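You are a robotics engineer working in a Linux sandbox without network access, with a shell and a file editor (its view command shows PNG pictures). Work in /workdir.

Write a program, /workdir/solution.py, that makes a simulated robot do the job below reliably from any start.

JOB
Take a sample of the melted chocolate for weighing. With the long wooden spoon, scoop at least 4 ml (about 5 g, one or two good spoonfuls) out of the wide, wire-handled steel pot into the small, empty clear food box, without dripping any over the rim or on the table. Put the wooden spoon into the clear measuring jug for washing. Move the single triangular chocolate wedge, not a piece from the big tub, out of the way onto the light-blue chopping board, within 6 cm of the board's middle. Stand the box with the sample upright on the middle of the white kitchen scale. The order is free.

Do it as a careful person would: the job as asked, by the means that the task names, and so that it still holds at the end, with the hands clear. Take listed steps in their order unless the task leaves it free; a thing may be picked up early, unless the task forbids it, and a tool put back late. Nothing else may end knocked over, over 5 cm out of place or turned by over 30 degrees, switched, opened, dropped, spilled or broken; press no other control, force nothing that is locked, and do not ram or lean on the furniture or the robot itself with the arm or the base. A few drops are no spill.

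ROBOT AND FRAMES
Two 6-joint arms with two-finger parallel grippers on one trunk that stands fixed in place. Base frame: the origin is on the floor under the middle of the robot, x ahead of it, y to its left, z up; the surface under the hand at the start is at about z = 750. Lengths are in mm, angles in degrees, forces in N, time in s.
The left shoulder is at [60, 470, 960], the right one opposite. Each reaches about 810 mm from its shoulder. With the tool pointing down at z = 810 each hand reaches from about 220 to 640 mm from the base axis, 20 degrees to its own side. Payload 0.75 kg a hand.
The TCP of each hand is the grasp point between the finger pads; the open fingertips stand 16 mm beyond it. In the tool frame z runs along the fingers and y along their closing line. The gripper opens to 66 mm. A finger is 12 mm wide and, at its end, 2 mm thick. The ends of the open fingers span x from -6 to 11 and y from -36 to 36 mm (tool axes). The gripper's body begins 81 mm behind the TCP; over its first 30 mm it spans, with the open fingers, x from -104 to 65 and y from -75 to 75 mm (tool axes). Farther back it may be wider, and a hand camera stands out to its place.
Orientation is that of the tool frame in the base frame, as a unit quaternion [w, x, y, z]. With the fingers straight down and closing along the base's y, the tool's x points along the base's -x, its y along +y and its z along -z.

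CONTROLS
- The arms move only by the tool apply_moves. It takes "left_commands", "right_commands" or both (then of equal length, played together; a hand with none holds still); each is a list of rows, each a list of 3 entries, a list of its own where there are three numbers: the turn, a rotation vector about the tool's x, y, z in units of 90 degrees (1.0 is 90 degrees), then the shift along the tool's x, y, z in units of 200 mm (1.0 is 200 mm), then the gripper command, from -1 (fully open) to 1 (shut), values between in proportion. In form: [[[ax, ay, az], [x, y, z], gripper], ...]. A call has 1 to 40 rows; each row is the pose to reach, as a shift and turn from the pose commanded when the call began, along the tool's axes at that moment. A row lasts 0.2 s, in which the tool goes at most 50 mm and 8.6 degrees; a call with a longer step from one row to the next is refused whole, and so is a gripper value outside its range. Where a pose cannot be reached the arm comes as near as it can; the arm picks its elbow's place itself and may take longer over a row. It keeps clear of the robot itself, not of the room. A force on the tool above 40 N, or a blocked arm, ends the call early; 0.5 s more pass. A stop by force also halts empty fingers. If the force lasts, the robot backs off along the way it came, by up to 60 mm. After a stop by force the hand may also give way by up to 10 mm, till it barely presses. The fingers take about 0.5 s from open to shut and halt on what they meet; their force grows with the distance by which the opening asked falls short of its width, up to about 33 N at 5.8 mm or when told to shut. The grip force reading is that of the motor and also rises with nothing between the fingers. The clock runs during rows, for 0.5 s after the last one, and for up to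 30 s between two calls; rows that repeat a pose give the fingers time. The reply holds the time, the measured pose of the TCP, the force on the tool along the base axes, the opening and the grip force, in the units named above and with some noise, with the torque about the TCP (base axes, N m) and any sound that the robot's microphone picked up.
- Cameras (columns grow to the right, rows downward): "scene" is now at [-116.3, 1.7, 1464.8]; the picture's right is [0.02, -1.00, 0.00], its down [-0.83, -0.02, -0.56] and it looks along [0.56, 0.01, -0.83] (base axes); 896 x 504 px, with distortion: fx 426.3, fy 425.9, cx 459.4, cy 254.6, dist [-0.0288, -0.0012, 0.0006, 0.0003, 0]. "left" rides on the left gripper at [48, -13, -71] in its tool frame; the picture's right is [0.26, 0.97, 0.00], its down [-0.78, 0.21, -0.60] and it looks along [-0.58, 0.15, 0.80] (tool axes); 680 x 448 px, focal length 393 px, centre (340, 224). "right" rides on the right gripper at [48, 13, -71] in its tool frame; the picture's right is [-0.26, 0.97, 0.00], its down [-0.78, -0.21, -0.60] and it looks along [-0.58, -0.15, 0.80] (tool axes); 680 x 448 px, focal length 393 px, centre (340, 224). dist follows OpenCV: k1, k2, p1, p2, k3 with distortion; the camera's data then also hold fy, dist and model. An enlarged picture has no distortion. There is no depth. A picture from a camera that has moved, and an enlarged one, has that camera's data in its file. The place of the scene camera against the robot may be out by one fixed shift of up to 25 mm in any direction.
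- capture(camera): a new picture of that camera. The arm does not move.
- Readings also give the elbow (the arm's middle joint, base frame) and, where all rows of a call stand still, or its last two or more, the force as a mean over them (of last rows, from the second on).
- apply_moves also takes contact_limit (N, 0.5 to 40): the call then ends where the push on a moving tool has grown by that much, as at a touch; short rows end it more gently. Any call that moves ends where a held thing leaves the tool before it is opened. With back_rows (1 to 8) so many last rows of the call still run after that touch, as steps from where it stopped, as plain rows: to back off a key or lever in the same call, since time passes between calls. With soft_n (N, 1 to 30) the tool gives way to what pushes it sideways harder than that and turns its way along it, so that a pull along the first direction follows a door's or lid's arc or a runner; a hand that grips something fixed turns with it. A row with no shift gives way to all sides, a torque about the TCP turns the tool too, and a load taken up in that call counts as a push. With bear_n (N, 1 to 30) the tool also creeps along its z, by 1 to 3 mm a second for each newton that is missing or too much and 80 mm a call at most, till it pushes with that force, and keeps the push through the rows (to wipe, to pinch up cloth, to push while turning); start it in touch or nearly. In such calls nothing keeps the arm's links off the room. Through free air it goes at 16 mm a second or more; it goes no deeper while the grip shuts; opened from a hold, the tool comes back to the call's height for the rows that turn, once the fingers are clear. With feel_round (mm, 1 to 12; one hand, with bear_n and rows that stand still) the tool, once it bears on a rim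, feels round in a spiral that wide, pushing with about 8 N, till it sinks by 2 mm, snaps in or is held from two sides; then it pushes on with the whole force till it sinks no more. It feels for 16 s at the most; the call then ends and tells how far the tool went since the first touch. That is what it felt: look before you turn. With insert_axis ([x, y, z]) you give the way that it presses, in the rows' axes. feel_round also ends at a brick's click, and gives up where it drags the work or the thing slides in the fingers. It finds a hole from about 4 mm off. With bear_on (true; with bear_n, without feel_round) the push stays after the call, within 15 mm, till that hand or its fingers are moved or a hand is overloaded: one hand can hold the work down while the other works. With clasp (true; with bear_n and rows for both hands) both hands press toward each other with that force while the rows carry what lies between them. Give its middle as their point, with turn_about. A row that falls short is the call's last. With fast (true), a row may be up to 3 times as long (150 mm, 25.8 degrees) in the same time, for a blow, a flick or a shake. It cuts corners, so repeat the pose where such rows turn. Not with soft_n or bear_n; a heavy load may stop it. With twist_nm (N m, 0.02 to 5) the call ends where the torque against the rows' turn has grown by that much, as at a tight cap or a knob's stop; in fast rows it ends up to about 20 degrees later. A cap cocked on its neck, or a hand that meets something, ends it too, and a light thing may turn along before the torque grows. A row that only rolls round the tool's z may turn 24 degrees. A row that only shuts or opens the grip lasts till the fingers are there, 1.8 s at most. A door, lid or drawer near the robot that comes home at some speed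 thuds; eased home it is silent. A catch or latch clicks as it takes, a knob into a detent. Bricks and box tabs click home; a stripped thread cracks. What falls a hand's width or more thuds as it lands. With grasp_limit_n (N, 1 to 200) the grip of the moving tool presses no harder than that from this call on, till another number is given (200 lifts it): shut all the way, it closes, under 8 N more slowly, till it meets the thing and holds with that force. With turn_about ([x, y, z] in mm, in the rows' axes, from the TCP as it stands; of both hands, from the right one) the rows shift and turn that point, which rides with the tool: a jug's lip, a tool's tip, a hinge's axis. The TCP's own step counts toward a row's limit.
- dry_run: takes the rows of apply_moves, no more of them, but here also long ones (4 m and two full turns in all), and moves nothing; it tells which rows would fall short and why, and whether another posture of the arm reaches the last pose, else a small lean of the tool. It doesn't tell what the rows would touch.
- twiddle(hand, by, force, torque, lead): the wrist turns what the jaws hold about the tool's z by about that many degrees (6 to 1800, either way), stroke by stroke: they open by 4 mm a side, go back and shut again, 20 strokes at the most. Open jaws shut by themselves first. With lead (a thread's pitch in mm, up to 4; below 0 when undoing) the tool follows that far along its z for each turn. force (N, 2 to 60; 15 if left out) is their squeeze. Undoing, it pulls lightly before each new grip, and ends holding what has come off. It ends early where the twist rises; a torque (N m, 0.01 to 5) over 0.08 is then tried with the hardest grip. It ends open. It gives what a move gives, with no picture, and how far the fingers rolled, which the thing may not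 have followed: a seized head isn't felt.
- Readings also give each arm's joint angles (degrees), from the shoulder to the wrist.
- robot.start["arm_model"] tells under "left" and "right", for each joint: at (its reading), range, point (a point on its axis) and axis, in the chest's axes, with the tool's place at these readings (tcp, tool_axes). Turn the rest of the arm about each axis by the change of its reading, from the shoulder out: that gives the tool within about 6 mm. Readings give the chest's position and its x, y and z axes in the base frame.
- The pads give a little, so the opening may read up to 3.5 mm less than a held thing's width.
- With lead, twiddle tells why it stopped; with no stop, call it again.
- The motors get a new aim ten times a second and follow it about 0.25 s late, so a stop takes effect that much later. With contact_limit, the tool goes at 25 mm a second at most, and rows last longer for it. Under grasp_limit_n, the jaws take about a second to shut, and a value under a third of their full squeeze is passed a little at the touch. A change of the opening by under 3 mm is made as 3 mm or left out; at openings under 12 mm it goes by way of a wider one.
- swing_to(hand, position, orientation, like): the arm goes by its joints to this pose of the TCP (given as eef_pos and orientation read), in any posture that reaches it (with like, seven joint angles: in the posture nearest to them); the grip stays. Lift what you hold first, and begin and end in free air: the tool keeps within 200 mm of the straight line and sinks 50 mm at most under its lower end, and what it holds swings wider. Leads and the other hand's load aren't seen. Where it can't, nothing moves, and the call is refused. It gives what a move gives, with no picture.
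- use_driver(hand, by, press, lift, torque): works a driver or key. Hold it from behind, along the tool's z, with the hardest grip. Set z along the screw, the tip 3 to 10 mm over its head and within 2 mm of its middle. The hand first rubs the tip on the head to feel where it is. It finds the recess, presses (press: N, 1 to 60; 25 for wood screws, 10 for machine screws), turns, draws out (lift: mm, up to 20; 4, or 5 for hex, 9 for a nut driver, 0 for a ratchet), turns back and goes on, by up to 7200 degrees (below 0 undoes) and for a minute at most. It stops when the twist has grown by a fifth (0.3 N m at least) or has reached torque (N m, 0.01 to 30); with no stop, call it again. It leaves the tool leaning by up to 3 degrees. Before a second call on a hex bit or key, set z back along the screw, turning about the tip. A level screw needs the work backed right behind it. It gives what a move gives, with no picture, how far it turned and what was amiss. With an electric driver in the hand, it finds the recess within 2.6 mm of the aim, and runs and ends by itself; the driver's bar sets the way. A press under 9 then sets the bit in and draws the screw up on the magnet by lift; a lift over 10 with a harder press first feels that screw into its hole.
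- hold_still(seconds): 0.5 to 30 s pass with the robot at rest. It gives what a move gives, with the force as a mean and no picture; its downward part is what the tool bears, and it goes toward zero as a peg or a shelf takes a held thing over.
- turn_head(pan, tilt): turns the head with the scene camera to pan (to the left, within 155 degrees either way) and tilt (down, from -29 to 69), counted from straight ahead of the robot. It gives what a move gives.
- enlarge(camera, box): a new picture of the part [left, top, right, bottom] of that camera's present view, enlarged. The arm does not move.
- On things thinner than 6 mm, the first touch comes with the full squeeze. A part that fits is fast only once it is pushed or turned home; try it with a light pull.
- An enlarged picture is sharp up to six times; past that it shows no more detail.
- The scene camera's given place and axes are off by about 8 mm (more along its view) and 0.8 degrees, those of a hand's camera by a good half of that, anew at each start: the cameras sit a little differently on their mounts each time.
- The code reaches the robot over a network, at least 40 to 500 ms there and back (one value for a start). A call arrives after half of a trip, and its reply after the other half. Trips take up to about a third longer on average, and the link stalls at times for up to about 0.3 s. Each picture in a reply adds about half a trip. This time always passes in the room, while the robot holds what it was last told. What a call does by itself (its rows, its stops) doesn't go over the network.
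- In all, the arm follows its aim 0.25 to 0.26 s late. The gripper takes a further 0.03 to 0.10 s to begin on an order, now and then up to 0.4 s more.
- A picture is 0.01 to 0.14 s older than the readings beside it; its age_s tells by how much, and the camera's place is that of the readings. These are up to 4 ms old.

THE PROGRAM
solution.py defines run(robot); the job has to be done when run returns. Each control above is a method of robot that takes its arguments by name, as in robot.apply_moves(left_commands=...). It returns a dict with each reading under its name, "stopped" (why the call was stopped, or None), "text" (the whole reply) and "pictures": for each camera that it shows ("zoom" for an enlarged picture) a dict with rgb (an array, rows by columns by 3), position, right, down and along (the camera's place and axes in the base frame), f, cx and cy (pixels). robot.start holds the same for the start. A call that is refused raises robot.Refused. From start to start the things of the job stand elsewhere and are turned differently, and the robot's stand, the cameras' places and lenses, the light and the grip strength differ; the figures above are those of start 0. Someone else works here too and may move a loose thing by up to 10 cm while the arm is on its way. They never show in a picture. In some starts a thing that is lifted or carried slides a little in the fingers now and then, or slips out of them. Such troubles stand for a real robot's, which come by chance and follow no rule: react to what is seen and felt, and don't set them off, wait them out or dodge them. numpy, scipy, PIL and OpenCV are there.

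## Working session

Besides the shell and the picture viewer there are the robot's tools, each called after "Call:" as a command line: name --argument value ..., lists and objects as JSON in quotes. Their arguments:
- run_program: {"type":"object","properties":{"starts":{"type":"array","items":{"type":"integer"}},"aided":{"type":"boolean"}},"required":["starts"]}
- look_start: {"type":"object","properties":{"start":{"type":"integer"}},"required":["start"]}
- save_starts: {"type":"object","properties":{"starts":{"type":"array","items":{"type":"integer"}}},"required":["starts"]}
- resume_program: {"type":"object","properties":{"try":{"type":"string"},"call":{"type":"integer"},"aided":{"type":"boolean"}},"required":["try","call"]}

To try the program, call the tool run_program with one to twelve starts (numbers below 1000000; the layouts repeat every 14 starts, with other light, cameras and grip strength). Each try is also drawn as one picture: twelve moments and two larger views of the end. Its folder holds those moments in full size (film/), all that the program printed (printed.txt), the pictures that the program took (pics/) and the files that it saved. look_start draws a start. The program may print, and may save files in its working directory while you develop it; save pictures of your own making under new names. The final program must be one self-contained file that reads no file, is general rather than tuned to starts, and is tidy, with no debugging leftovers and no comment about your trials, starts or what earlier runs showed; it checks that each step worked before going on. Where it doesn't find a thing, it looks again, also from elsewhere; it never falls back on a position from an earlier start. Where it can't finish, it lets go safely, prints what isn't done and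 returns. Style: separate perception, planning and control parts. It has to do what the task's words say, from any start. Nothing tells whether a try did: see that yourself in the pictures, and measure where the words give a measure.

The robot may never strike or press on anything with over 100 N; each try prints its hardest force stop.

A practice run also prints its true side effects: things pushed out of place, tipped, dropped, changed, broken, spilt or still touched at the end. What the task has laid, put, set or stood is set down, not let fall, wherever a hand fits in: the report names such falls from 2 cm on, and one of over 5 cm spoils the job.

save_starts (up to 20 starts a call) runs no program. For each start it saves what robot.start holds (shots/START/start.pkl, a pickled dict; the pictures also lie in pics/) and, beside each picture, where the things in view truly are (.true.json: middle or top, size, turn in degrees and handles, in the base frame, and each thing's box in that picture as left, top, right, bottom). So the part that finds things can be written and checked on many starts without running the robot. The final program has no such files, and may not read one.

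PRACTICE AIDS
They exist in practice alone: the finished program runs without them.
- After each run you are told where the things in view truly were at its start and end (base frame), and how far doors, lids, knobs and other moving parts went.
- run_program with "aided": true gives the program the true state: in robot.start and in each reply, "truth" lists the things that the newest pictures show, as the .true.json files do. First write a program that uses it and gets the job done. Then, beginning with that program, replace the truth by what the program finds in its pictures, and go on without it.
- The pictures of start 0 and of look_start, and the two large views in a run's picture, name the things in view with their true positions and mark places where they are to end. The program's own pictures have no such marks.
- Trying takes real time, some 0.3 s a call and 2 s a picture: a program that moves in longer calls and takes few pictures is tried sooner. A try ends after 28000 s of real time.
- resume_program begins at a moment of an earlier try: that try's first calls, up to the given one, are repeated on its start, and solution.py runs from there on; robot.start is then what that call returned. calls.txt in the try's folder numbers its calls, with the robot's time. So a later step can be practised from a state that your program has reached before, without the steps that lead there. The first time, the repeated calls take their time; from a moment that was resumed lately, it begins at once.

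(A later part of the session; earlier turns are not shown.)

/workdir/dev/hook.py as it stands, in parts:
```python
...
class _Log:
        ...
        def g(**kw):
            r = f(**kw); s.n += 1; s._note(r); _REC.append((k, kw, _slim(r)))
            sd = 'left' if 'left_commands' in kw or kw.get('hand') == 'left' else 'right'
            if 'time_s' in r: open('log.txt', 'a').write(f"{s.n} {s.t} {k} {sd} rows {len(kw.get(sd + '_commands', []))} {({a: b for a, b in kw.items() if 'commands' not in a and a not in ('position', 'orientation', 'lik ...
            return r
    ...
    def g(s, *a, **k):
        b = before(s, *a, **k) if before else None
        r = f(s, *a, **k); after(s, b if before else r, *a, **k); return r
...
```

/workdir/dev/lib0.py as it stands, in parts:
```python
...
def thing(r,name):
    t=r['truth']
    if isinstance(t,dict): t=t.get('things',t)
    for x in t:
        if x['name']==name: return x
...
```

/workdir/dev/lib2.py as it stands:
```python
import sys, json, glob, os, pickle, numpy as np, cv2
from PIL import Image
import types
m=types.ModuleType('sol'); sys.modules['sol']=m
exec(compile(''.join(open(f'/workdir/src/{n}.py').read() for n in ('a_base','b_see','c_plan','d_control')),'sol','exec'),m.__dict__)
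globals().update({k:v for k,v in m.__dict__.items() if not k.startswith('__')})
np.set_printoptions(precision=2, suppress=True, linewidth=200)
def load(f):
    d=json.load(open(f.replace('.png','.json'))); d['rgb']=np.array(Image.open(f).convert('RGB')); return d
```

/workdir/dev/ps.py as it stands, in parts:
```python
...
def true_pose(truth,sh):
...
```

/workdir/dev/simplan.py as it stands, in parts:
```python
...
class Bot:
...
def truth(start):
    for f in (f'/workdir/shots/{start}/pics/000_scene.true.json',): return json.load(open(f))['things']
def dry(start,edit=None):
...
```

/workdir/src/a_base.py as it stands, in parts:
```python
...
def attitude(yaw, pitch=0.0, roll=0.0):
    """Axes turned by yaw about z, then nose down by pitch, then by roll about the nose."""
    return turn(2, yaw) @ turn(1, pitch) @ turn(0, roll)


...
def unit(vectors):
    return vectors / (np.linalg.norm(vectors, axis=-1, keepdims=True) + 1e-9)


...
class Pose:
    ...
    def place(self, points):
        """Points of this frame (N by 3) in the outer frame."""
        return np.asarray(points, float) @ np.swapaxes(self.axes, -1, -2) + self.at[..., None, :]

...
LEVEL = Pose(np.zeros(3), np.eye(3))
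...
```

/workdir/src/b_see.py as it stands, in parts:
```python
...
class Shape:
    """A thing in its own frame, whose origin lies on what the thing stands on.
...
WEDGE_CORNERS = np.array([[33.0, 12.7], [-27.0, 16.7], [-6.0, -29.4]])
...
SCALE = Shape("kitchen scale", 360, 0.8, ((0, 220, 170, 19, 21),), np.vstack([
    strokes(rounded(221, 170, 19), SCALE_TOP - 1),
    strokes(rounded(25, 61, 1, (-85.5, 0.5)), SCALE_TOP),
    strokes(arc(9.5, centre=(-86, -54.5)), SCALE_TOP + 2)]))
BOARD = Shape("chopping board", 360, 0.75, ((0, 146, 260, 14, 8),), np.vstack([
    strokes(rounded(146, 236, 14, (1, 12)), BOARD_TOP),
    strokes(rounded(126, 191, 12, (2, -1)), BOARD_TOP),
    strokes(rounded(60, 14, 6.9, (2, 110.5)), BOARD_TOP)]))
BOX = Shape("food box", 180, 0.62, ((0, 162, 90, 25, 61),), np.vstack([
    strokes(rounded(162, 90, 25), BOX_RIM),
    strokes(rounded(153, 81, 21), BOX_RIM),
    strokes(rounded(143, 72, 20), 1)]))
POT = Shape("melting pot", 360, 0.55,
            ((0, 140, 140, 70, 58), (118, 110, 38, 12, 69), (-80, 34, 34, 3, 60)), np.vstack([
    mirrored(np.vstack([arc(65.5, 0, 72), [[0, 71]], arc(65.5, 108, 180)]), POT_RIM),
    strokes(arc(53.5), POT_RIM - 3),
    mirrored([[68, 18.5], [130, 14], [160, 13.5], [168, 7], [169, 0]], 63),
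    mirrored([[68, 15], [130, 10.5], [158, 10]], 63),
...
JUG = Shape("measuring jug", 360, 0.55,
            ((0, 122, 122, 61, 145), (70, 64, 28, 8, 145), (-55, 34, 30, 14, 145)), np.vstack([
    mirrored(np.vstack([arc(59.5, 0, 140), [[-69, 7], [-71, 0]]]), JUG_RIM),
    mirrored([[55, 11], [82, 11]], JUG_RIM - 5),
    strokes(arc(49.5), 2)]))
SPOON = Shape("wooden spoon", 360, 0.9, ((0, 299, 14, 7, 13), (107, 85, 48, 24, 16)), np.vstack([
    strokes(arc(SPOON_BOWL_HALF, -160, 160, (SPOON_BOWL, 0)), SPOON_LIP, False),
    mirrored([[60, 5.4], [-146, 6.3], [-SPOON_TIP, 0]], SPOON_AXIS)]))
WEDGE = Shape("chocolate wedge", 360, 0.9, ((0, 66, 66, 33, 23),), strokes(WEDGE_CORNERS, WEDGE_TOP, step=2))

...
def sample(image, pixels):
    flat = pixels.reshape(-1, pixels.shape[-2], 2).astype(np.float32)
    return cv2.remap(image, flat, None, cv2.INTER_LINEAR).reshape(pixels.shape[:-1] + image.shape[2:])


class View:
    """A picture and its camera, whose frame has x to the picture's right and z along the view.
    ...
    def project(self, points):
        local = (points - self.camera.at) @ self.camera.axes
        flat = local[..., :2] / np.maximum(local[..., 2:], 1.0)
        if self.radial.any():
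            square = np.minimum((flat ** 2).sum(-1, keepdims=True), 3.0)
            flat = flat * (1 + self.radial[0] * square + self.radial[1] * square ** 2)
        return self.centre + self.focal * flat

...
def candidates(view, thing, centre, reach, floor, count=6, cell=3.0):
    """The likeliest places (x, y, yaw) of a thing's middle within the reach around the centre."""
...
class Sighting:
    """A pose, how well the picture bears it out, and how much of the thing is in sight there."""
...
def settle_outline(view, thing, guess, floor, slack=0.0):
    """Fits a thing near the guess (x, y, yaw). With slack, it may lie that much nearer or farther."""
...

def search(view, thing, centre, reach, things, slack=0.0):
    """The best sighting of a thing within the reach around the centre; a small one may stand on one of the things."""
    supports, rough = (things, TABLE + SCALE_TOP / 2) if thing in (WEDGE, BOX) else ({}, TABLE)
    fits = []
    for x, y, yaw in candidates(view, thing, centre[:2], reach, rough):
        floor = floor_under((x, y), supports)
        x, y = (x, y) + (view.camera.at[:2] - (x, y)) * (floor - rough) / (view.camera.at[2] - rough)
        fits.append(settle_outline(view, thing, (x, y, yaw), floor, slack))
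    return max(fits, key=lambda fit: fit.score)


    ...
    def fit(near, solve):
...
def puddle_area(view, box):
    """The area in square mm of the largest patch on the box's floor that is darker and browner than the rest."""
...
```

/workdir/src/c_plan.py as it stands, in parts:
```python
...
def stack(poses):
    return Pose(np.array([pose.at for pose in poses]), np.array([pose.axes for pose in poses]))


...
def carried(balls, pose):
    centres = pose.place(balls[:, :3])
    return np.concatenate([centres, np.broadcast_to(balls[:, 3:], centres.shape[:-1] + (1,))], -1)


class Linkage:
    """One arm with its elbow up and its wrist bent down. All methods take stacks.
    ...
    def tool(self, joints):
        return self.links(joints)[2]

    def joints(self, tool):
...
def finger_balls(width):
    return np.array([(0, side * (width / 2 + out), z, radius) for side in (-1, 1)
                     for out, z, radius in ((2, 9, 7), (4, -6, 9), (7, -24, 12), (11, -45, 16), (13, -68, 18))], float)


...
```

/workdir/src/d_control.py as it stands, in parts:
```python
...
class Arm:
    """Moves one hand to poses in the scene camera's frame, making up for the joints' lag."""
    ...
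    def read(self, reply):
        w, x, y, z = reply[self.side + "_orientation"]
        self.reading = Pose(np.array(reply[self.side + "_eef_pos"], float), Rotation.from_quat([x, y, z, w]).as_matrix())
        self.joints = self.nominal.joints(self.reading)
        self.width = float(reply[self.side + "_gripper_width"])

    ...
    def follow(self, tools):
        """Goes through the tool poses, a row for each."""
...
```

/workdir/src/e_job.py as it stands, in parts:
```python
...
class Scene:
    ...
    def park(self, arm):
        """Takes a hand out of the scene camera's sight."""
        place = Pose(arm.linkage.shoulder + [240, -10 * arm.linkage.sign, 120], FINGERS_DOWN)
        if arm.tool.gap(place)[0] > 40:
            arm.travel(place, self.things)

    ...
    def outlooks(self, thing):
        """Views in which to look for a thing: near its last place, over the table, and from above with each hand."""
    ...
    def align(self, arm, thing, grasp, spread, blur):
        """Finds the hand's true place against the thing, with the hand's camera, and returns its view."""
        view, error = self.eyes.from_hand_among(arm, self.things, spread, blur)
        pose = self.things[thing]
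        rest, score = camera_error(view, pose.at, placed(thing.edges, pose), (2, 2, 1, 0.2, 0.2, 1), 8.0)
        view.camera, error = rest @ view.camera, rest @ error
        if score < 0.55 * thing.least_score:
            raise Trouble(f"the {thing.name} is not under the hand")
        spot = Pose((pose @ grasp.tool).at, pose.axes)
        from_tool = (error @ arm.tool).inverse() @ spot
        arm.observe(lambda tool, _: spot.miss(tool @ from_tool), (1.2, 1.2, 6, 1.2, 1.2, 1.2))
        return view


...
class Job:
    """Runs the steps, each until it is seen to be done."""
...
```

```bash
cd /workdir; cat > /tmp/t.py <<'E'
exec(open('/workdir/dev/lib2.py').read())
import time
PARTS=(((450, 200), (260, 220)), ((430, -200), (260, 240)))
for r in sorted(glob.glob('/workdir/runs/018*'))+sorted(glob.glob('/workdir/runs/020*'))+sorted(glob.glob('/workdir/runs/012*'))[:8]:
    fs=[f for f in sorted(glob.glob(r+'/pics/*_zoom.png'))]
    fs=fs[1:3] if '012' not in r else fs[:3]
    vs=[View(load(f)) for f in fs]
    out=[]; t=time.time()
    for v in vs:
      for c,re in PARTS:
        fits=[settle_outline(v,WEDGE,g,759,12) for g in candidates(v,WEDGE,c,re,759)]
        out+=[(round(f.score,2),f.pose.at[:2].round().tolist()) for f in fits]
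    print(r[-11:],sorted(out)[::-1][:4], round(time.time()-t,1))
R='/workdir/runs/019_start15/pics/'
fix=LEVEL
for n in ('035','103','124'):
    v=View(load(R+n+'_zoom.png')); s=search(v,BOX,(478,137),(30,30),{}); print(n,s.score,s.pose.at,puddle_area(v,s.pose))
for n in ('150','151'):
    v=View(load(R+n+'_zoom.png')); sc=search(v,SCALE,(425,311),(30,30),{}); s=search(v,BOX,(444,316),(30,30),{SCALE:sc.pose}); print(n,s.score,s.pose.at,puddle_area(v,s.pose))
print(sorted(os.listdir(R))[-60:])
E
python3 /tmp/t.py
```

```text
018_start15 [(1.28, [450.0, 315.0]), (0.85, [573.0, -398.0]), (0.81, [504.0, -119.0]), (0.79, [511.0, -120.0])] 0.5
018_start16 [(1.27, [378.0, 298.0]), (0.81, [443.0, -395.0]), (0.77, [649.0, 347.0]), (0.77, [431.0, -138.0])] 0.5
020_start15 [(1.27, [450.0, 315.0]), (0.85, [573.0, -398.0]), (0.81, [516.0, -121.0]), (0.75, [572.0, 44.0])] 0.4
020_start26 [(1.27, [381.0, 308.0]), (0.88, [419.0, 186.0]), (0.87, [424.0, 188.0]), (0.81, [659.0, -51.0])] 0.4
012_start14 [(1.27, [382.0, 260.0]), (1.18, [382.0, 260.0]), (1.02, [325.0, 22.0]), (1.0, [378.0, 23.0])] 0.7
012_start15 [(1.28, [450.0, 315.0]), (1.17, [449.0, 315.0]), (0.86, [571.0, -397.0]), (0.8, [508.0, -120.0])] 0.7
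012_start16 [(1.27, [377.0, 298.0]), (1.18, [377.0, 297.0]), (0.82, [453.0, -402.0]), (0.78, [427.0, -138.0])] 0.7
012_start17 [(1.29, [373.0, 256.0]), (1.15, [374.0, 257.0]), (0.84, [428.0, -437.0]), (0.78, [687.0, 320.0])] 0.7
012_start18 [(1.27, [379.0, 291.0]), (1.19, [380.0, 292.0]), (0.85, [426.0, -396.0]), (0.77, [455.0, 160.0])] 0.7
012_start19 [(1.25, [374.0, 297.0]), (1.15, [375.0, 298.0]), (0.75, [511.0, -251.0]), (0.74, [654.0, -317.0])] 0.7
012_start20 [(1.28, [372.0, 303.0]), (1.13, [373.0, 303.0]), (0.95, [413.0, -277.0]), (0.83, [431.0, -386.0])] 0.7
012_start21 [(1.26, [384.0, 299.0]), (1.12, [385.0, 299.0]), (0.84, [446.0, -395.0]), (0.78, [650.0, -63.0])] 0.7
035 0.8753032053622769 [485.06 138.94 750.  ] 7.0
103 0.8189744757904632 [484.72 138.94 750.  ] 1352.0
124 0.8748995144042819 [485.06 138.96 750.  ] 1209.0
150 0.6980635873744323 [451.63 319.31 768.  ] 1156.0
151 0.6866290602178166 [451.4  319.35 768.  ] 1153.0
['049_right.json', '049_right.png', '051_right.json', '051_right.png', '075_zoom.json', '075_zoom.png', '076_zoom.json', '076_zoom.png', '078_zoom.json', '078_zoom.png', '080_zoom.json', '080_zoom.png', '084_zoom.json', '084_zoom.png', '085_zoom.json', '085_zoom.png', '090_zoom.json', '090_zoom.png', '091_zoom.json', '091_zoom.png', '093_zoom.json', '093_zoom.png', '094_zoom.json', '094_zoom.png', '099_zoom.json', '099_zoom.png', '100_zoom.json', '100_zoom.png', '103_zoom.json', '103_zoom.png', '104_zoom.json', '104_zoom.png', '105_zoom.json', '105_zoom.png', '109_zoom.json', '109_zoom.png', '110_zoom.json', '110_zoom.png', '113_zoom.json', '113_zoom.png', '114_zoom.json', '114_zoom.png', '123_zoom.json', '123_zoom.png', '124_zoom.json', '124_zoom.png', '126_zoom.json', '126_zoom.png', '127_left.json', '127_left.png', '129_left.json', '129_left.png',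 '141_zoom.json', '141_zoom.png', '149_zoom.json', '149_zoom.png', '150_zoom.json', '150_zoom.png', '151_zoom.json', '151_zoom.png']
```

```bash
cd /workdir; sed -i 's/WEDGE = Shape("chocolate wedge", 360, 0.9,/WEDGE = Shape("chocolate wedge", 360, 1.04,/' src/b_see.py; sed -i 's/if score < 0.55 \* thing.least_score:/if score < 0.5 * thing.least_score:/' src/e_job.py; ./build.sh hook
python3 - <<'E'
s=open('/workdir/dev/simplan.py').read()
s=s[:s.index('def dry')]+'''def dry(start,edit=None,quiet=False):
    T=truth(start); b=Bot(); j=Job(b); sc=j.scene; P,S=j.porter,j.sampler; sc.things.update({sh:true_pose(T,sh) for sh in(SCALE,BOARD,BOX,POT,JUG,SPOON,WEDGE)})
    if edit: edit(sc.things)
    sc.find=lambda t:sc.things[t]; sc.check_still=lambda *a,**k:None; sc.align=lambda *a:None; S.look_at_spoon=lambda *a,**k:None; sc.eyes.set_up_side=lambda *a:None
    sc.eyes.area=lambda *a:None; sc.eyes.from_hand_among=lambda *a:(None,None); globals()['puddle_area']=lambda *a:0
    Arm.touch_down=lambda s,f:s.follow([sc.things[SPOON]@G[0].tool]); Arm.ease_off=lambda s:None; Arm.observe=lambda *a:None; G=[None]; out=[]
    def wrap_take(h):
        tk=h.take
        def take(th,g):
            G[0]=g; b.hold={WEDGE:48,SPOON:11,BOX:3}[th]; tk(th,g); z=g.tool.axes[:,2]; out.append(f"{th.name[-5:]}[{g.tool.at[0]:.0f},{g.tool.at[1]:.0f} z{z[0]:.2f},{z[1]:.2f}]")
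        h.take=take
    wrap_take(P); wrap_take(S); sc.park(sc.left); sc.park(sc.right); t0=time.time()
    def looks(): list(sc.outlooks(SPOON))
    def away():
        n=len(b.trace); sc.park(sc.right); jug=sc.things[JUG]; a=attitude(S.lean_bearing); L=Linkage('right'); tools=stack([p for _,p in b.trace[n:]])
        balls=np.concatenate([L.balls(L.joints(tools)),carried(finger_balls(36),tools)],1).reshape(-1,4); gaps=[]
        for d in range(-60,61,20):
            a=attitude(S.lean_bearing+d)
            for u in (-45,-24):
                tip=jug.at+a@[u,0,6]; ax=unit(jug.at+a@[53,0,144]-tip); pts=tip+np.arange(150,300,10)[:,None]*ax
                gaps.append((np.linalg.norm(balls[:,None,:3]-pts,axis=2)-balls[:,3:]-6).min())
        out.append(f'gap {min(gaps):.0f}')
    ok=True
    for f in (looks,P.move_wedge,lambda:sc.park(sc.left),S.add_spoonful,S.add_spoonful,S.spoon_to_jug,away,lambda:sc.park(sc.left),P.weigh_box,lambda:sc.park(sc.left)):
        n=len(b.trace)
        try: f()
        except Trouble as e: out.append(f'FAIL {f.__name__} {e}'); ok=False; break
        if len(b.trace)>n and f.__name__!='<lambda>':
            k=b.trace[-1][0]; q=Linkage(k).joints(stack([p for kk,p in b.trace[n:] if kk==k])); out.append(f'{f.__name__[:6]}:{q[:,4].min():.0f}-{q[:,4].max():.0f}')
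    if not quiet: print(start,f'{b.t:.0f}s cpu {time.time()-t0:.0f}s',*out)
    return ok,out
if __name__=='__main__':
    for s in range(14): dry(s)
'''
open('/workdir/dev/simplan.py','w').write(s)
E
python3 dev/simplan.py; nproc
cat > /tmp/t.py <<'E'
exec(open('/workdir/dev/lib2.py').read())
for r,b in (('019_start15',(675,225)),('020_start15',(675,225)),('020_start26',(605,220))):
    for f in sorted(glob.glob(f'/workdir/runs/{r}/pics/*_zoom.png'))[5:8]:
        v=View(load(f)); bo=search(v,BOARD,b,(40,40),{}); s=search(v,WEDGE,b,(80,80),{BOARD:bo.pose}); print(r,f[-12:],round(bo.score,2),round(s.score,2),s.pose.at)
E
python3 /tmp/t.py
```

```text
0 239s cpu 1s looks:94-100 wedge[-8,-7 z0.47,-0.03] move_w:20-94 spoon[-63,2 z0.28,-0.17] add_sp:34-99 add_sp:34-99 spoon_:40-105 gap 34 away:94-105 d box[0,-42 z0.00,0.00] weigh_:45-94
1 229s cpu 1s looks:94-100 wedge[-12,-2 z0.32,0.34] move_w:40-94 spoon[-63,0 z0.28,0.00] add_sp:29-107 add_sp:33-107 spoon_:38-105 gap 39 away:94-105 d box[0,-42 z0.00,0.00] weigh_:47-94
2 230s cpu 1s looks:94-100 wedge[-12,-2 z0.32,0.34] move_w:44-94 spoon[-47,2 z0.28,-0.17] add_sp:32-104 add_sp:32-104 spoon_:41-102 gap 24 away:94-102 d box[0,-42 z0.00,0.00] weigh_:47-94
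3 241s cpu 1s looks:94-100 wedge[-8,-7 z0.47,-0.03] move_w:20-94 spoon[-47,0 z0.28,0.00] add_sp:23-101 add_sp:29-101 spoon_:35-103 gap 32 away:94-103 d box[0,-42 z0.00,0.00] weigh_:45-94
4 239s cpu 1s looks:94-100 wedge[-12,-2 z0.32,0.34] move_w:44-94 spoon[-47,2 z0.28,-0.17] add_sp:33-104 add_sp:33-104 spoon_:41-102 gap 24 away:94-102 d box[0,-42 z0.00,0.00] weigh_:43-94
5 230s cpu 1s looks:94-100 wedge[-12,-2 z0.32,0.34] move_w:44-94 spoon[-63,0 z0.28,0.00] add_sp:33-107 add_sp:33-107 spoon_:38-104 gap 35 away:94-104 d box[0,-42 z0.00,0.00] weigh_:47-94
6 245s cpu 1s looks:94-100 wedge[-12,-2 z0.32,0.34] move_w:44-94 spoon[-31,2 z0.28,-0.17] add_sp:39-105 add_sp:39-105 spoon_:42-101 gap 16 away:94-101 d box[0,-42 z0.00,0.00] weigh_:43-94
7 246s cpu 1s looks:94-100 wedge[-12,-2 z0.32,0.34] move_w:44-94 spoon[-47,0 z0.28,0.00] add_sp:31-101 add_sp:31-101 spoon_:36-104 gap 26 away:94-104 d box[0,-42 z0.00,0.00] weigh_:43-94
8 230s cpu 1s looks:94-100 wedge[-12,-2 z0.32,0.34] move_w:40-94 spoon[-63,2 z0.28,-0.17] add_sp:33-107 add_sp:33-107 spoon_:38-101 gap 31 away:94-101 d box[0,-42 z0.00,0.00] weigh_:51-94
9 233s cpu 1s looks:94-100 wedge[-12,-2 z0.32,0.34] move_w:40-94 spoon[-63,0 z0.28,0.00] add_sp:29-107 add_sp:31-107 spoon_:38-105 gap 39 away:94-105 d box[0,-42 z0.00,0.00] weigh_:51-94
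10 242s cpu 1s looks:94-100 wedge[-12,-2 z0.32,0.34] move_w:44-94 spoon[-63,0 z0.28,0.00] add_sp:28-111 add_sp:33-111 spoon_:39-103 gap 36 away:94-103 d box[0,-42 z0.00,0.00] weigh_:43-94
11 265s cpu 2s looks:94-100 wedge[-12,-2 z0.32,0.34] move_w:44-94 spoon[50,2 z0.00,-0.17] spoon[-47,-2 z0.28,0.17] add_sp:28-97 add_sp:28-97 spoon_:33-101 gap 71 away:94-101 d box[0,-42 z0.00,0.00] weigh_:47-94
12 241s cpu 1s looks:94-100 wedge[-12,-2 z0.32,0.34] move_w:44-94 spoon[-47,0 z0.28,0.00] add_sp:31-101 add_sp:31-101 spoon_:36-102 gap 26 away:94-102 d box[0,-42 z0.00,0.00] weigh_:47-94
13 231s cpu 1s looks:94-100 wedge[-12,-2 z0.32,0.34] move_w:40-94 spoon[-47,0 z0.28,0.00] add_sp:31-108 add_sp:34-108 spoon_:39-104 gap 31 away:94-104 d box[0,-42 z0.00,0.00] weigh_:47-94
2
019_start15 024_zoom.png 0.7 0.68 [738.45 255.34 758.  ]
019_start15 033_zoom.png 0.83 0.97 [677.41 238.76 758.  ]
019_start15 034_zoom.png 0.89 1.13 [677.27 238.88 758.  ]
020_start15 024_zoom.png 0.7 0.59 [619.36 267.63 758.  ]
020_start15 034_zoom.png 0.82 0.99 [676.98 238.69 758.  ]
020_start15 035_zoom.png 0.9 0.71 [628.26 186.46 758.  ]
020_start26 024_zoom.png 0.74 0.72 [605.95 299.76 758.  ]
020_start26 032_zoom.png 0.9 1.0 [607.64 233.7  758.  ]
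020_start26 033_zoom.png 0.94 0.55 [539.58 296.87 758.  ]
```

```bash
cd /workdir; cat > /tmp/t.py <<'E'
exec(open('/workdir/dev/lib2.py').read())
PARTS=(((450, 200), (260, 220)), ((430, -200), (260, 240)))
def col(v,p):
    pts=np.array([(*(k*c),23) for c in WEDGE_CORNERS for k in (0.2,0.45,0.7)]+[(*(-k*c),23) for c in WEDGE_CORNERS for k in (0.15,0.3)])
    c=sample(v.rgb,v.project(p.place(pts)))+1
    return round(float(np.percentile(np.log(c[:,0]/c[:,2]),20)),2), round(float(np.median(np.log(c[:,0]/c[:,2]))),2)
for r in sorted(glob.glob('/workdir/runs/020*'))+sorted(glob.glob('/workdir/runs/012*')):
    fs=[f for f in sorted(glob.glob(r+'/pics/*_zoom.png'))]
    fs=fs[1:3]+fs[6:7] if '012' not in r else fs[:2]
    vs=[View(load(f)) for f in fs]
    out=[]
    for v in vs:
      for c,re in PARTS:
        fits=[settle_outline(v,WEDGE,g,759,12) for g in candidates(v,WEDGE,c,re,759)]
        out+=[(round(f.score,2),f.pose.at[:2].round().astype(int).tolist(),col(v,f.pose)) for f in fits]
    print(r[-7:],*sorted(out)[::-1][:6])
E
python3 /tmp/t.py
```

```text
start15 (1.27, [450, 315], (0.37, 0.38)) (1.0, [668, 236], (0.39, 0.4)) (0.85, [573, -398], (-2.02, -1.89)) (0.81, [516, -121], (-1.96, -1.78)) (0.75, [572, 44], (-1.99, -1.86)) (0.73, [555, 43], (-2.07, -1.89))
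start26 (1.27, [381, 308], (0.27, 0.29)) (1.0, [604, 232], (0.29, 0.29)) (0.88, [419, 186], (-0.18, -0.17)) (0.87, [424, 188], (-0.18, -0.18)) (0.82, [493, 119], (0.58, 0.64)) (0.81, [659, -51], (-0.24, -0.22))
start14 (1.27, [382, 260], (0.31, 0.31)) (0.9, [401, -399], (-0.77, -0.76)) (0.75, [412, -382], (-0.74, -0.7)) (0.74, [620, 297], (1.52, 1.61)) (0.72, [495, -7], (-1.98, -1.71)) (0.72, [474, -4], (-1.99, -1.84))
start15 (1.28, [450, 315], (0.37, 0.38)) (0.86, [571, -397], (-2.01, -1.9)) (0.8, [508, -120], (-1.93, -1.77)) (0.74, [582, 44], (-2.04, -1.89)) (0.74, [580, 44], (-2.04, -1.9)) (0.74, [566, 44], (-1.96, -1.83))
start16 (1.27, [377, 298], (0.37, 0.38)) (0.82, [453, -402], (-2.09, -1.97)) (0.78, [427, -138], (-1.8, -1.74)) (0.75, [609, 330], (1.57, 1.67)) (0.74, [512, -252], (-1.96, -1.85)) (0.73, [658, -62], (-0.17, -0.16))
start17 (1.29, [373, 256], (0.62, 0.63)) (0.84, [428, -437], (-1.81, -1.72)) (0.78, [687, 320], (1.88, 2.0)) (0.76, [480, -298], (-1.66, -1.6)) (0.73, [487, 68], (0.88, 0.93)) (0.7, [615, 5], (0.53, 0.59))
start18 (1.27, [379, 291], (0.43, 0.44)) (0.85, [426, -396], (-2.06, -1.93)) (0.77, [455, 160], (-0.13, -0.1)) (0.76, [383, 143], (-0.13, -0.11)) (0.75, [619, 323], (1.72, 1.83)) (0.75, [419, -143], (-1.78, -1.72))
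start19 (1.25, [374, 297], (0.47, 0.48)) (0.75, [511, -251], (-1.97, -1.91)) (0.74, [654, -317], (-2.15, -2.1)) (0.72, [665, 357], (1.77, 1.85)) (0.72, [533, 117], (0.75, 0.95)) (0.71, [545, -174], (0.48, 0.54))
start20 (1.28, [372, 303], (0.4, 0.41)) (0.95, [413, -277], (-0.79, -0.76)) (0.83, [431, -386], (-2.1, -1.94)) (0.77, [692, 375], (1.65, 1.75)) (0.75, [654, -57], (-0.14, -0.13)) (0.75, [508, -247], (-1.9, -1.85))
start21 (1.26, [384, 299], (0.42, 0.43)) (0.84, [446, -395], (-2.16, -2.04)) (0.78, [650, -63], (-0.17, -0.16)) (0.76, [489, 142], (0.47, 0.47)) (0.75, [499, 106], (-0.26, 0.19)) (0.74, [568, -272], (-2.04, -1.98))
start22 (1.29, [451, 302], (0.4, 0.4)) (0.92, [479, -275], (-0.88, -0.85)) (0.88, [533, -440], (-2.39, -2.28)) (0.79, [491, -133], (-2.04, -1.79)) (0.76, [666, -318], (-2.25, -2.07)) (0.76, [575, -266], (-1.92, -1.88))
start23 (1.28, [435, 302], (0.39, 0.39)) (0.86, [474, -135], (-1.89, -1.74)) (0.85, [453, -364], (-1.95, -1.83)) (0.84, [468, -134], (-1.87, -1.73)) (0.77, [706, 346], (1.62, 1.72)) (0.74, [487, 0], (-1.58, -1.45))
start24 (1.27, [399, 308], (0.39, 0.4)) (0.87, [458, -362], (-2.06, -1.94)) (0.74, [606, 331], (1.69, 1.74)) (0.74, [559, -248], (-2.05, -1.96)) (0.74, [444, -102], (-2.17, -2.08)) (0.73, [489, 31], (0.17, 0.26))
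start25 (1.25, [367, 315], (0.41, 0.42)) (0.85, [475, 126], (0.83, 0.86)) (0.85, [474, 126], (0.8, 0.86)) (0.82, [341, -401], (-2.68, -2.56)) (0.77, [359, -318], (-0.59, -0.57)) (0.76, [433, -309], (-1.23, -1.15))
```

```bash
cd /workdir; python3 - <<'E'
def sub(path, old, new, count=1):
    s=open(path).read(); assert old in s, (path, old); open(path,'w').write(s.replace(old,new,count))
B='src/b_see.py'
sub(B,'WEDGE = Shape("chocolate wedge", 360, 1.04,','WEDGE = Shape("chocolate wedge", 360, 0.85,')
sub(B,'''def search(view, thing, centre, reach, things, slack=0.0):''','''def is_brown(view, points):
    red, _, blue = sample(view.rgb, view.project(points)).T + 1
    return 0.12 < np.median(np.log(red / blue)) < 0.76


def search(view, thing, centre, reach, things, slack=0.0):''')
sub(B,'''        fits.append(settle_outline(view, thing, (x, y, yaw), floor, slack))
    return max(fits, key=lambda fit: fit.score)''','''        fit = settle_outline(view, thing, (x, y, yaw), floor, slack)
        if thing is not WEDGE or is_brown(view, fit.pose.place(WEDGE.edges[:, 0] * [0.6, 0.6, 1])):
            fits.append(fit)
    return max(fits, key=lambda fit: fit.score, default=Sighting(LEVEL, 0.0, 0.0))''')
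sub('src/e_job.py','if score < 0.5 * thing.least_score:','if score < 0.55 * thing.least_score:')
E
./build.sh hook
```

```text
(no output)
```

Call:
run_program --starts '[14,25,20]' --aided true

```text
start 14: the program ran to its end; ended at 406 s after 212 calls; force stops 0; side effects: spilled 4 ml, which were soaked up; melting pot was pushed out of place; picture: runs/021_start14/film.png
truly, at the start (base frame, mm): wooden spoon middle [370.0, -230.0, 758.0], turned 0.0 degrees; melting pot middle [399.0, -84.0, 784.0], turned -91.0 degrees; food box middle [350.0, 72.0, 780.0], turned 175.0 degrees; measuring jug middle [366.0, -355.0, 822.0], turned 0.0 degrees; chocolate wedge middle [381.0, 243.0, 779.0], turned -90.0 degrees; chopping board top [607.0, 163.0, 758.0], turned -93.0 degrees; kitchen scale pan top [378.0, 250.0, 768.0], turned -90.0 degrees; kitchen scale tare button middle [274.0, 195.0, 769.0], slid to -0.0 (shut 0.0, open 2.0); kitchen scale middle [360.0, 250.0, 759.0], turned -90.0 degrees; chopping board middle [608.0, 175.0, 754.0], turned -93.0 degrees
truly, at the end (base frame, mm): wooden spoon middle [375.0, -336.0, 902.0], turned 24.0 degrees; melting pot middle [612.0, -37.0, 785.0], turned -74.0 degrees; food box middle [384.0, 257.0, 798.0], turned -180.0 degrees; measuring jug middle [366.0, -355.0, 822.0], turned 0.0 degrees; chocolate wedge middle [592.0, 162.0, 769.0], turned -88.0 degrees; chopping board top [604.0, 164.0, 758.0], turned -94.0 degrees; kitchen scale pan top [378.0, 250.0, 768.0], turned -90.0 degrees; kitchen scale middle [360.0, 250.0, 759.0], turned -90.0 degrees; kitchen scale tare button middle [274.0, 195.0, 769.0], slid to -0.0 (shut 0.0, open 2.0); filled mould middle [589.0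, 475.0, 753.0], turned 2.0 degrees
truly, parts that move: kitchen scale tare button slides from 0 (shut) to 2 (open) mm: -0 at the start, -0 to -0 on the way, -0 at the end; gas knob turns from 0 (shut) to 170 (open) degrees: 0 at the start, 0 to 0 on the way, 0 at the end; cartridge lever slides from 0 (shut) to 34 (open) mm: 34 at the start, 34 to 34 on the way, 34 at the end; cartridge cover turns from 0 (shut) to 100 (open) degrees: -0 at the start, -0 to -0 on the way, -0 at the end
Trouble: the melting pot has been moved
Trouble: the melting pot has been moved
Trouble: the melting pot has been moved
Trouble: the melting pot has been moved
Trouble: the melting pot has been moved
Trouble: the melting pot has been moved
Trouble: the spoon is not to be seen in the hand
Trouble: the spoon is not to be seen in the hand
Trouble: the wooden spoon is not to be seen
Trouble: the wooden spoon is not to be seen
Trouble: no free way to free the spoon
Trouble: the wooden spoon is not to be seen
Not done: 4 ml of chocolate in the box, the spoon in the jug

start 25: the program ran to its end; ended at 492 s after 267 calls; force stops 0; side effects: spilled 3 ml or g; something was spilt; picture: runs/021_start25/film.png
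truly, at the start (base frame, mm): wooden spoon middle [370.0, -180.0, 758.0], turned 0.0 degrees; melting pot middle [386.0, -25.0, 784.0], turned -85.0 degrees; food box middle [361.0, 132.0, 780.0], turned -14.0 degrees; measuring jug middle [349.0, -295.0, 822.0], turned 9.0 degrees; chocolate wedge middle [381.0, 293.0, 779.0], turned -90.0 degrees; chopping board top [607.0, 213.0, 758.0], turned -93.0 degrees; kitchen scale pan top [378.0, 300.0, 768.0], turned -90.0 degrees; kitchen scale tare button middle [274.0, 245.0, 769.0], slid to -0.0 (shut 0.0, open 2.0); kitchen scale middle [360.0, 300.0, 759.0], turned -90.0 degrees; chopping board middle [608.0, 225.0, 754.0], turned -93.0 degrees
truly, at the end (base frame, mm): wooden spoon middle [352.0, -85.0, 804.0], turned 39.0 degrees; melting pot middle [386.0, -25.0, 784.0], turned -85.0 degrees; food box middle [384.0, 302.0, 798.0], turned 0.0 degrees; measuring jug middle [349.0, -295.0, 822.0], turned 9.0 degrees; chocolate wedge middle [593.0, 205.0, 769.0], turned -106.0 degrees; chopping board top [606.0, 213.0, 758.0], turned -94.0 degrees; kitchen scale pan top [378.0, 300.0, 768.0], turned -90.0 degrees; kitchen scale middle [360.0, 300.0, 759.0], turned -90.0 degrees; kitchen scale tare button middle [274.0, 245.0, 769.0], slid to -0.0 (shut 0.0, open 2.0); filled mould middle [589.0, 525.0, 753.0], turned 2.0 degrees
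truly, parts that move: kitchen scale tare button slides from 0 (shut) to 2 (open) mm: -0 at the start, -0 to -0 on the way, -0 at the end; gas knob turns from 0 (shut) to 170 (open) degrees: 0 at the start, 0 to 0 on the way, 0 at the end; cartridge lever slides from 0 (shut) to 34 (open) mm: 34 at the start, 34 to 34 on the way, 34 at the end; cartridge cover turns from 0 (shut) to 100 (open) degrees: -0 at the start, -0 to -0 on the way, -0 at the end
Trouble: the right arm was stopped: stopped in row 8 (right hand): the held thing left the tool; the commanded pose is now the measured one
Trouble: no free way to free the spoon
Trouble: no free way to free the spoon
Trouble: no free way to free the spoon
Trouble: no free way to free the spoon
Trouble: no free way to free the spoon
Trouble: no free way to free the spoon
Trouble: no free way to free the spoon
Trouble: no free way to free the spoon
Trouble: the left arm was stopped: out of reach
Not done: 4 ml of chocolate in the box, the spoon in the jug

start 20: the program crashed; ended at 43 s after 82 calls; force stops 0; side effects: none; picture: runs/021_start20/film.png
truly, at the start (base frame, mm): wooden spoon middle [258.0, -163.0, 758.0], turned -98.0 degrees; melting pot middle [479.0, -50.0, 784.0], turned 90.0 degrees; food box middle [390.0, 107.0, 780.0], turned 176.0 degrees; measuring jug middle [425.0, -280.0, 822.0], turned 0.0 degrees; chocolate wedge middle [381.0, 293.0, 779.0], turned -90.0 degrees; chopping board top [607.0, 213.0, 758.0], turned -93.0 degrees; kitchen scale pan top [378.0, 300.0, 768.0], turned -90.0 degrees; kitchen scale tare button middle [274.0, 245.0, 769.0], slid to -0.0 (shut 0.0, open 2.0); kitchen scale middle [360.0, 300.0, 759.0], turned -90.0 degrees
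truly, at the end (base frame, mm): wooden spoon middle [258.0, -163.0, 758.0], turned -98.0 degrees; melting pot middle [479.0, -50.0, 784.0], turned 90.0 degrees; food box middle [390.0, 107.0, 780.0], turned 176.0 degrees; measuring jug middle [425.0, -280.0, 822.0], turned 0.0 degrees; chocolate wedge middle [381.0, 293.0, 779.0], turned -90.0 degrees; chopping board top [607.0, 213.0, 758.0], turned -93.0 degrees; kitchen scale pan top [378.0, 300.0, 768.0], turned -90.0 degrees; kitchen scale tare button middle [274.0, 245.0, 769.0], slid to -0.0 (shut 0.0, open 2.0); kitchen scale middle [360.0, 300.0, 759.0], turned -90.0 degrees
truly, parts that move: kitchen scale tare button slides from 0 (shut) to 2 (open) mm: -0 at the start, -0 to -0 on the way, -0 at the end
e: -1.003030303030303 is not a number from -1 to 1
Trouble: -1.003030303030303 is not a number from -1 to 1
Trouble: -1.003030303030303 is not a number from -1 to 1
Trouble: -1.003030303030303 is not a number from -1 to 1
Trouble: -1.003030303030303 is not a number from -1 to 1
Trouble: -1.003030303030303 is not a number from -1 to 1
Trouble: -1.003030303030303 is not a number from -1 to 1
Trouble: -1.003030303030303 is not a number from -1 to 1
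Trouble: -1.003030303030303 is not a number from -1 to 1
Trouble: -1.003030303030303 is not a number from -1 to 1
Trouble: -1.003030303030303 is not a number from -1 to 1
Trouble: -1.003030303030303 is not a number from -1 to 1
Trouble: -1.003030303030303 is not a number from -1 to 1
Trouble: -1.003030303030303 is not a number from -1 to 1
Trouble: -1.003030303030303 is not a number from -1 to 1
Trouble: -1.003030303030303 is not a number from -1 to 1
Trouble: -1.003030303030303 is not a number from -1 to 1
Trouble: -1.003030303030303 is not a number from -1 to 1
Trouble: -1.003030303030303 is not a number from -1 to 1
Trouble: -1.003030303030303 is not a number from -1 to 1
Trouble: -1.003030303030303 is not a number from -1 to 1
Trouble: -1.003030303030303 is not a number from -1 to 1
Not done: 4 ml of chocolate in the box, the spoon in the jug, the wedge on the board, the box on the scale
Traceback (most recent call last):
  File "solution.py", line 1674, in run
    sc = _J[0].scene; sc.table_views(); sc.eyes.area(sc.things[SCALE].at, (125, 100), 60)
                      ~~~~~~~~~~~~~~^^
  File "solution.py", line 1182, in table_views
    return [(self.eyes.area(centre, np.add(reach, 30)), centre, reach) for centre, reach in TABLE_PARTS]
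             ~~~~~~~~~~~~~~^^^^^^^^^^^^^^^^^^^^^^^^^^^
  File "solution.py", line 1104, in area
    return self.close_up(corners(centre, reach, height))
           ~~~~~~~~~~~~~^^^^^^^^^^^^^^^^^^^^^^^^^^^^^^^^
  File "solution.py", line 1098, in close_up
    view = View(self.enlarged("scene", self.whole, points), self.fix)
                ~~~~~~~~~~~~~^^^^^^^^^^^^^^^^^^^^^^^^^^^^^
  File "solution.py", line 1091, in enlarged
    pixels = whole.project(np.asarray(points, float))
             ^^^^^^^^^^^^^
AttributeError: 'NoneType' object has no attribute 'project'
```

```bash
cd /workdir; cut -c1-260 runs/021_start14/say.txt | head -40; grep -n "right" runs/021_start14/log.txt | cut -c1-150 | sed -n 20,50p
```

```text
[8 10s] find chopping board [604.1 171.4 750. ] -3 ([608.0, 175.0, 754.0], -93.0, 0)
[9 10s] find chocolate wedge [377.4 257.1 768. ] 0 ([381.0, 243.0, 779.0], -90.0, 0)
[12 24s] align left chocolate wedge [1.1, 1.18] tool-read [5.8 6.  1.7] [ 3.1 -1.3 -3.4]
[15 27s] align left chocolate wedge [1.17, 1.1] tool-read [4.7 5.4 1.3] [ 3.3 -1.2 -3.7]
[18 32s] took chocolate wedge w 48.4 q [ 45.  19. 131. -64.  19. 105.] tool in thing [-7.8 -6.9 19.8] z [0.47, -0.03, -0.88] ([382.0, 241.0, 780.0], -90.0, 0)
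[25 42s] set down [593.6 177.1 758. ] was ([592.0, 161.0, 795.0], -87.0, 3)
[27 48s] find chopping board [601.1 172.  750. ] -4 ([605.0, 175.0, 754.0], -94.0, 0)
[28 48s] find chocolate wedge [587.8 177.2 758. ] 3 ([592.0, 162.0, 769.0], -88.0, 0)
[32 54s] side [0.92, 1.01]
[33 54s] find wooden spoon [ 370.4 -222.3  750. ] 0 ([370.0, -230.0, 758.0], 0.0, 0)
[36 60s] align right wooden spoon [0.71, 1.3] tool-read [ 1.6 11.6  1.9] [ 2.4 -0.5  0.7]
[40 66s] align right wooden spoon [0.99, 1.26] tool-read [-0.2 12.3  0.8] [ 1.7 -0.8  0.9]
[42 70s] align right wooden spoon [0.98, 1.19] tool-read [-1.4 12.4  0.6] [ 1.3 -0.8  1.1]
[47 78s] touch right [ 305.7 -233.4  770.2] tool [ 303.8 -220.7  770.6]
[55 85s] took wooden spoon w 11.2 q [ 55.  23. 124. -31.  39.  79.] tool in thing [-62.9   1.6  18.9] z [0.28, -0.17, -0.95] ([370.0, -236.0, 758.0], 0.0, 5)
[60 92s] look pot [0.9, 0.78, 1.22, 0.86] surprise [-22.   18.1   1.5] tip [ 28.5  19.2 133.3] pitch -5.1 tilt 7 err [-12.5  -0.7  18. ] true tilt 25 hold [ 9. -0. 11. -9. -6. -5.]
[63 98s] look pot [0.61, 0.67, 0.79, 0.77] surprise [-33.6 -54.5  -0.6] tip [-18.6 -32.8  64.3] pitch 50.9 tilt 52 err [-30.5  -7.   38.6] true tilt 59 hold [40.  0. -9. -9. 10. -0.]
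[67 107s] TROUBLE Trouble('the melting pot has been moved') ['add_spoonful', 'scoop', 'look_at_spoon', 'check_still'] {'spoon': ([381.0, -129.0, 824.0], 31.0, 22), 'wedge': ([592.0, 162.0, 769.0], -88.0, 0), 'd box': ([350.0, 72.0, 780.0], 175.0, 0), 'g jug': 
[74 119s] TROUBLE Trouble('the melting pot has been moved') ['add_spoonful', 'scoop', 'look_at_spoon', 'check_still'] {'spoon': ([446.0, -128.0, 826.0], 37.0, 29), 'wedge': ([592.0, 162.0, 769.0], -88.0, 0), 'd box': ([350.0, 72.0, 780.0], 175.0, 0), 'g jug': 
[80 130s] TROUBLE Trouble('the melting pot has been moved') ['add_spoonful', 'scoop', 'look_at_spoon', 'check_still'] {'spoon': ([502.0, -121.0, 828.0], 39.0, 32), 'wedge': ([592.0, 162.0, 769.0], -88.0, 0), 'd box': ([350.0, 72.0, 780.0], 175.0, 0), 'g jug': 
[87 141s] TROUBLE Trouble('the melting pot has been moved') ['add_spoonful', 'scoop', 'look_at_spoon', 'check_still'] {'spoon': ([548.0, -108.0, 829.0], 39.0, 30), 'wedge': ([592.0, 162.0, 769.0], -88.0, 0), 'd box': ([350.0, 72.0, 780.0], 175.0, 0), 'g jug': 
[93 152s] TROUBLE Trouble('the melting pot has been moved') ['add_spoonful', 'scoop', 'look_at_spoon', 'check_still'] {'spoon': ([581.0, -87.0, 836.0], 14.0, 29), 'wedge': ([592.0, 162.0, 769.0], -88.0, 0), 'd box': ([350.0, 72.0, 780.0], 175.0, 0), 'g jug': (
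[99 163s] TROUBLE Trouble('the melting pot has been moved') ['add_spoonful', 'scoop', 'look_at_spoon', 'check_still'] {'spoon': ([624.0, -88.0, 846.0], 23.0, 35), 'wedge': ([592.0, 162.0, 769.0], -88.0, 0), 'd box': ([350.0, 72.0, 780.0], 175.0, 0), 'g jug': (
[105 173s] look pot [0.65, 0.83] surprise [ 0.  -0.4 -0.3] tip [ 35.5  -1.7 100.1] pitch -1.4 tilt 1 err [-68.  -10.1   6.4] true tilt 36 hold [ 34.  -0. -46. -26.  49.   6.]
[108 178s] TROUBLE Trouble('the spoon is not to be seen in the hand') ['add_spoonful', 'scoop', 'look_at_spoon'] {'spoon': ([648.0, -59.0, 887.0], 24.0, 52), 'wedge': ([592.0, 162.0, 769.0], -88.0, 0), 'd box': ([350.0, 72.0, 780.0], 175.0, 0), 'g jug': ([366.
[115 189s] look pot [0.5, 0.73, 0.84, 0.73] surprise [-33.5  14.1 -22.7] tip [ 25.7  25.9 132.2] pitch 10.7 tilt 21 err [-70.2 -28.3  15.8] true tilt 36 hold [ 22.  -2. -39. -57.  58.  -2.]
[118 195s] TROUBLE Trouble('the spoon is not to be seen in the hand') ['add_spoonful', 'scoop', 'look_at_spoon'] {'spoon': ([653.0, -38.0, 907.0], 17.0, 63), 'wedge': ([592.0, 162.0, 769.0], -88.0, 0), 'd box': ([350.0, 72.0, 780.0], 175.0, 0), 'g jug': ([366.
[127 210s] look jug [0.33, 0.73, 1.02, 0.67] surprise [  0.9 -98.9  62.7] tip [ 71.  -70.2 247.9] pitch -9.5 tilt 21 err [-51.3  37.8  28.1] true tilt 48 hold [-16.  -2. -36. -16.  68.   1.]
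[131 218s] look jug [0.81, 0.95] surprise [38.7 32.2 27.9] tip [ 49.1  20.  190.2] pitch 51.1 tilt 51 err [-40.9  -3.3  49.7] true tilt 57 hold [-14.  -1. -37. -11.  53.   1.]
[137 232s] LEANING 0.37
[148 263s] TROUBLE Trouble('the wooden spoon is not to be seen') ['spoon_to_jug', 'take_spoon', 'find'] {'spoon': ([375.0, -336.0, 902.0], 24.0, 22), 'wedge': ([592.0, 162.0, 769.0], -88.0, 0), 'd box': ([350.0, 72.0, 780.0], 175.0, 0), 'g jug': ([366.0, -355.
[159 296s] TROUBLE Trouble('the wooden spoon is not to be seen') ['spoon_to_jug', 'take_spoon', 'find'] {'spoon': ([375.0, -336.0, 902.0], 24.0, 22), 'wedge': ([592.0, 162.0, 769.0], -88.0, 0), 'd box': ([350.0, 72.0, 780.0], 175.0, 0), 'g jug': ([366.0, -355.
[167 319s] find wooden spoon [647.9  42.5 750. ] 1 ([375.0, -336.0, 902.0], 24.0, 22)
[167 319s] TROUBLE Trouble('no free way to free the spoon') ['spoon_to_jug', 'take_spoon', 'spoon_shift', 'easiest'] {'spoon': ([375.0, -336.0, 902.0], 24.0, 22), 'wedge': ([592.0, 162.0, 769.0], -88.0, 0), 'd box': ([350.0, 72.0, 780.0], 175.0, 0), 'g jug': (
[178 353s] TROUBLE Trouble('the wooden spoon is not to be seen') ['spoon_to_jug', 'take_spoon', 'find'] {'spoon': ([375.0, -336.0, 902.0], 24.0, 22), 'wedge': ([592.0, 162.0, 769.0], -88.0, 0), 'd box': ([350.0, 72.0, 780.0], 175.0, 0), 'g jug': ([366.0, -355.
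[181 353s] find chopping board [601.1 172.1 750. ] -4 ([605.0, 175.0, 754.0], -94.0, 0)
[182 353s] find chocolate wedge [587.8 177.1 758. ] 3 ([592.0, 162.0, 769.0], -88.0, 0)
[183 353s] find kitchen scale [358.8 257.1 750. ] 0 ([360.0, 250.0, 759.0], -90.0, 0)
[184 353s] find food box [350.4  78.2 750. ] 176 ([350.0, 72.0, 780.0], 175.0, 0)
[188 373s] align left food box [1.08, 1.05] tool-read [3.3 6.  0.1] [ 2.7 -0.8 -3.7]
35:56 88.2 apply_moves right rows 13 {} p [299.8, -236.6, 928.3] F [3.3, 4.4, -7.5] w 11.2 29.9  | 
36:57 89.0 swing_to right rows 0 {} p [299.8, -235.5, 927.5] F [-3.9, -4.6, 2.5] w 11.2 29.6  | 
37:58 92.1 apply_moves right rows 12 {} p [291.6, -192.9, 894.0] F [-7.4, -9.2, 1.7] w 10.9 30.3  | 
38:61 97.7 apply_moves right rows 16 {} p [329.4, -145.5, 964.1] F [-12.4, -15.3, -2.8] w 11.2 30.0  | 
39:64 103.4 apply_moves right rows 18 {} p [351.1, -149.9, 881.9] F [-0.5, 0.4, 7.9] w 11.5 30.3  | 
40:65 107.0 apply_moves right rows 15 {} p [322.3, -169.6, 848.7] F [9.0, 12.6, -6.9] w 11.1 30.5  | 
41:68 110.5 apply_moves right rows 2 {} p [322.0, -169.8, 849.1] F [7.5, 11.1, -7.6] w 10.9 29.8  | 
42:69 111.2 apply_moves right rows 1 {} p [321.5, -170.1, 848.9] F [3.3, 0.4, -9.8] w 10.9 30.1  | 
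43:72 118.9 apply_moves right rows 6 {} p [392.1, -176.6, 855.8] F [-4.4, -3.4, 5.5] w 10.9 29.8  | 
44:75 122.2 apply_moves right rows 2 {} p [392.6, -176.7, 855.4] F [-4.5, -3.1, 4.4] w 10.9 30.1  | 
45:78 130.1 apply_moves right rows 4 {} p [450.6, -171.8, 861.0] F [-10.5, -7.9, 6.0] w 11.1 29.7  | 
46:81 133.0 apply_moves right rows 2 {} p [452.0, -171.8, 860.8] F [-8.2, -7.0, 5.5] w 11.1 29.5  | 
47:82 133.7 apply_moves right rows 1 {} p [452.1, -171.8, 860.8] F [-0.8, -1.8, -7.3] w 11.1 30.3  | 
48:85 140.8 apply_moves right rows 4 {} p [495.9, -157.8, 864.7] F [-10.7, -7.5, 6.2] w 11.2 30.0  | 
49:88 144.2 apply_moves right rows 2 {} p [497.1, -157.5, 864.8] F [-8.4, -6.0, 6.4] w 11.2 30.1  | 
50:91 152.0 apply_moves right rows 7 {} p [509.6, -109.6, 863.9] F [-7.7, -11.6, 4.4] w 10.9 30.6  | 
51:94 155.1 apply_moves right rows 2 {} p [510.1, -109.1, 864.2] F [-5.3, -9.1, 4.0] w 10.9 29.7  | 
52:97 163.1 apply_moves right rows 6 {} p [554.1, -121.7, 864.5] F [-7.5, -6.3, 6.4] w 10.9 29.9  | 
53:100 165.9 apply_moves right rows 2 {} p [554.9, -121.5, 864.8] F [-4.5, -4.6, 5.0] w 10.9 29.8  | 
54:103 172.9 apply_moves right rows 1 {} p [556.0, -120.9, 861.8] F [-1.7, -0.5, -8.0] w 10.9 29.5  | 
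55:106 178.0 apply_moves right rows 14 {} p [585.5, -88.2, 937.2] F [-17.1, -15.5, -1.3] w 10.9 30.1  | 
56:109 179.6 apply_moves right rows 2 {} p [586.5, -87.5, 936.7] F [-15.6, -15.5, -1.6] w 10.9 30.1  | 
57:110 180.3 apply_moves right rows 1 {} p [586.8, -87.4, 944.6] F [-4.7, -4.3, -6.8] w 10.9 29.9  | 
58:113 189.2 apply_moves right rows 13 {} p [555.5, -117.0, 915.2] F [2.8, 0.8, 5.4] w 10.9 30.5  | 
59:116 194.8 apply_moves right rows 14 {} p [577.5, -63.1, 929.8] F [-12.3, -14.3, 3.0] w 10.9 29.9  | 
60:119 195.9 apply_moves right rows 2 {} p [577.9, -62.9, 930.9] F [-10.8, -11.5, 2.1] w 10.9 30.5  | 
61:120 196.7 apply_moves right rows 1 {} p [577.6, -63.3, 931.9] F [2.7, 4.3, -8.7] w 10.9 29.7  | 
62:124 208.6 apply_moves right rows 30 {} p [262.6, -359.7, 939.4] F [1.9, 3.7, 4.9] w 10.9 30.1  | 
63:125 209.9 apply_moves right rows 4 {} p [231.0, -389.9, 938.2] F [2.2, 4.1, 5.4] w 10.9 30.4  | 
64:128 217.6 apply_moves right rows 30 {} p [286.8, -354.3, 1077.2] F [-7.1, -4.3, -8.0] w 10.9 30.2  | 
65:129 218.3 apply_moves right rows 1 {} p [294.3, -354.9, 1080.8] F [-6.3, -4.6, -7.9] w 10.9 30.5  | 
```

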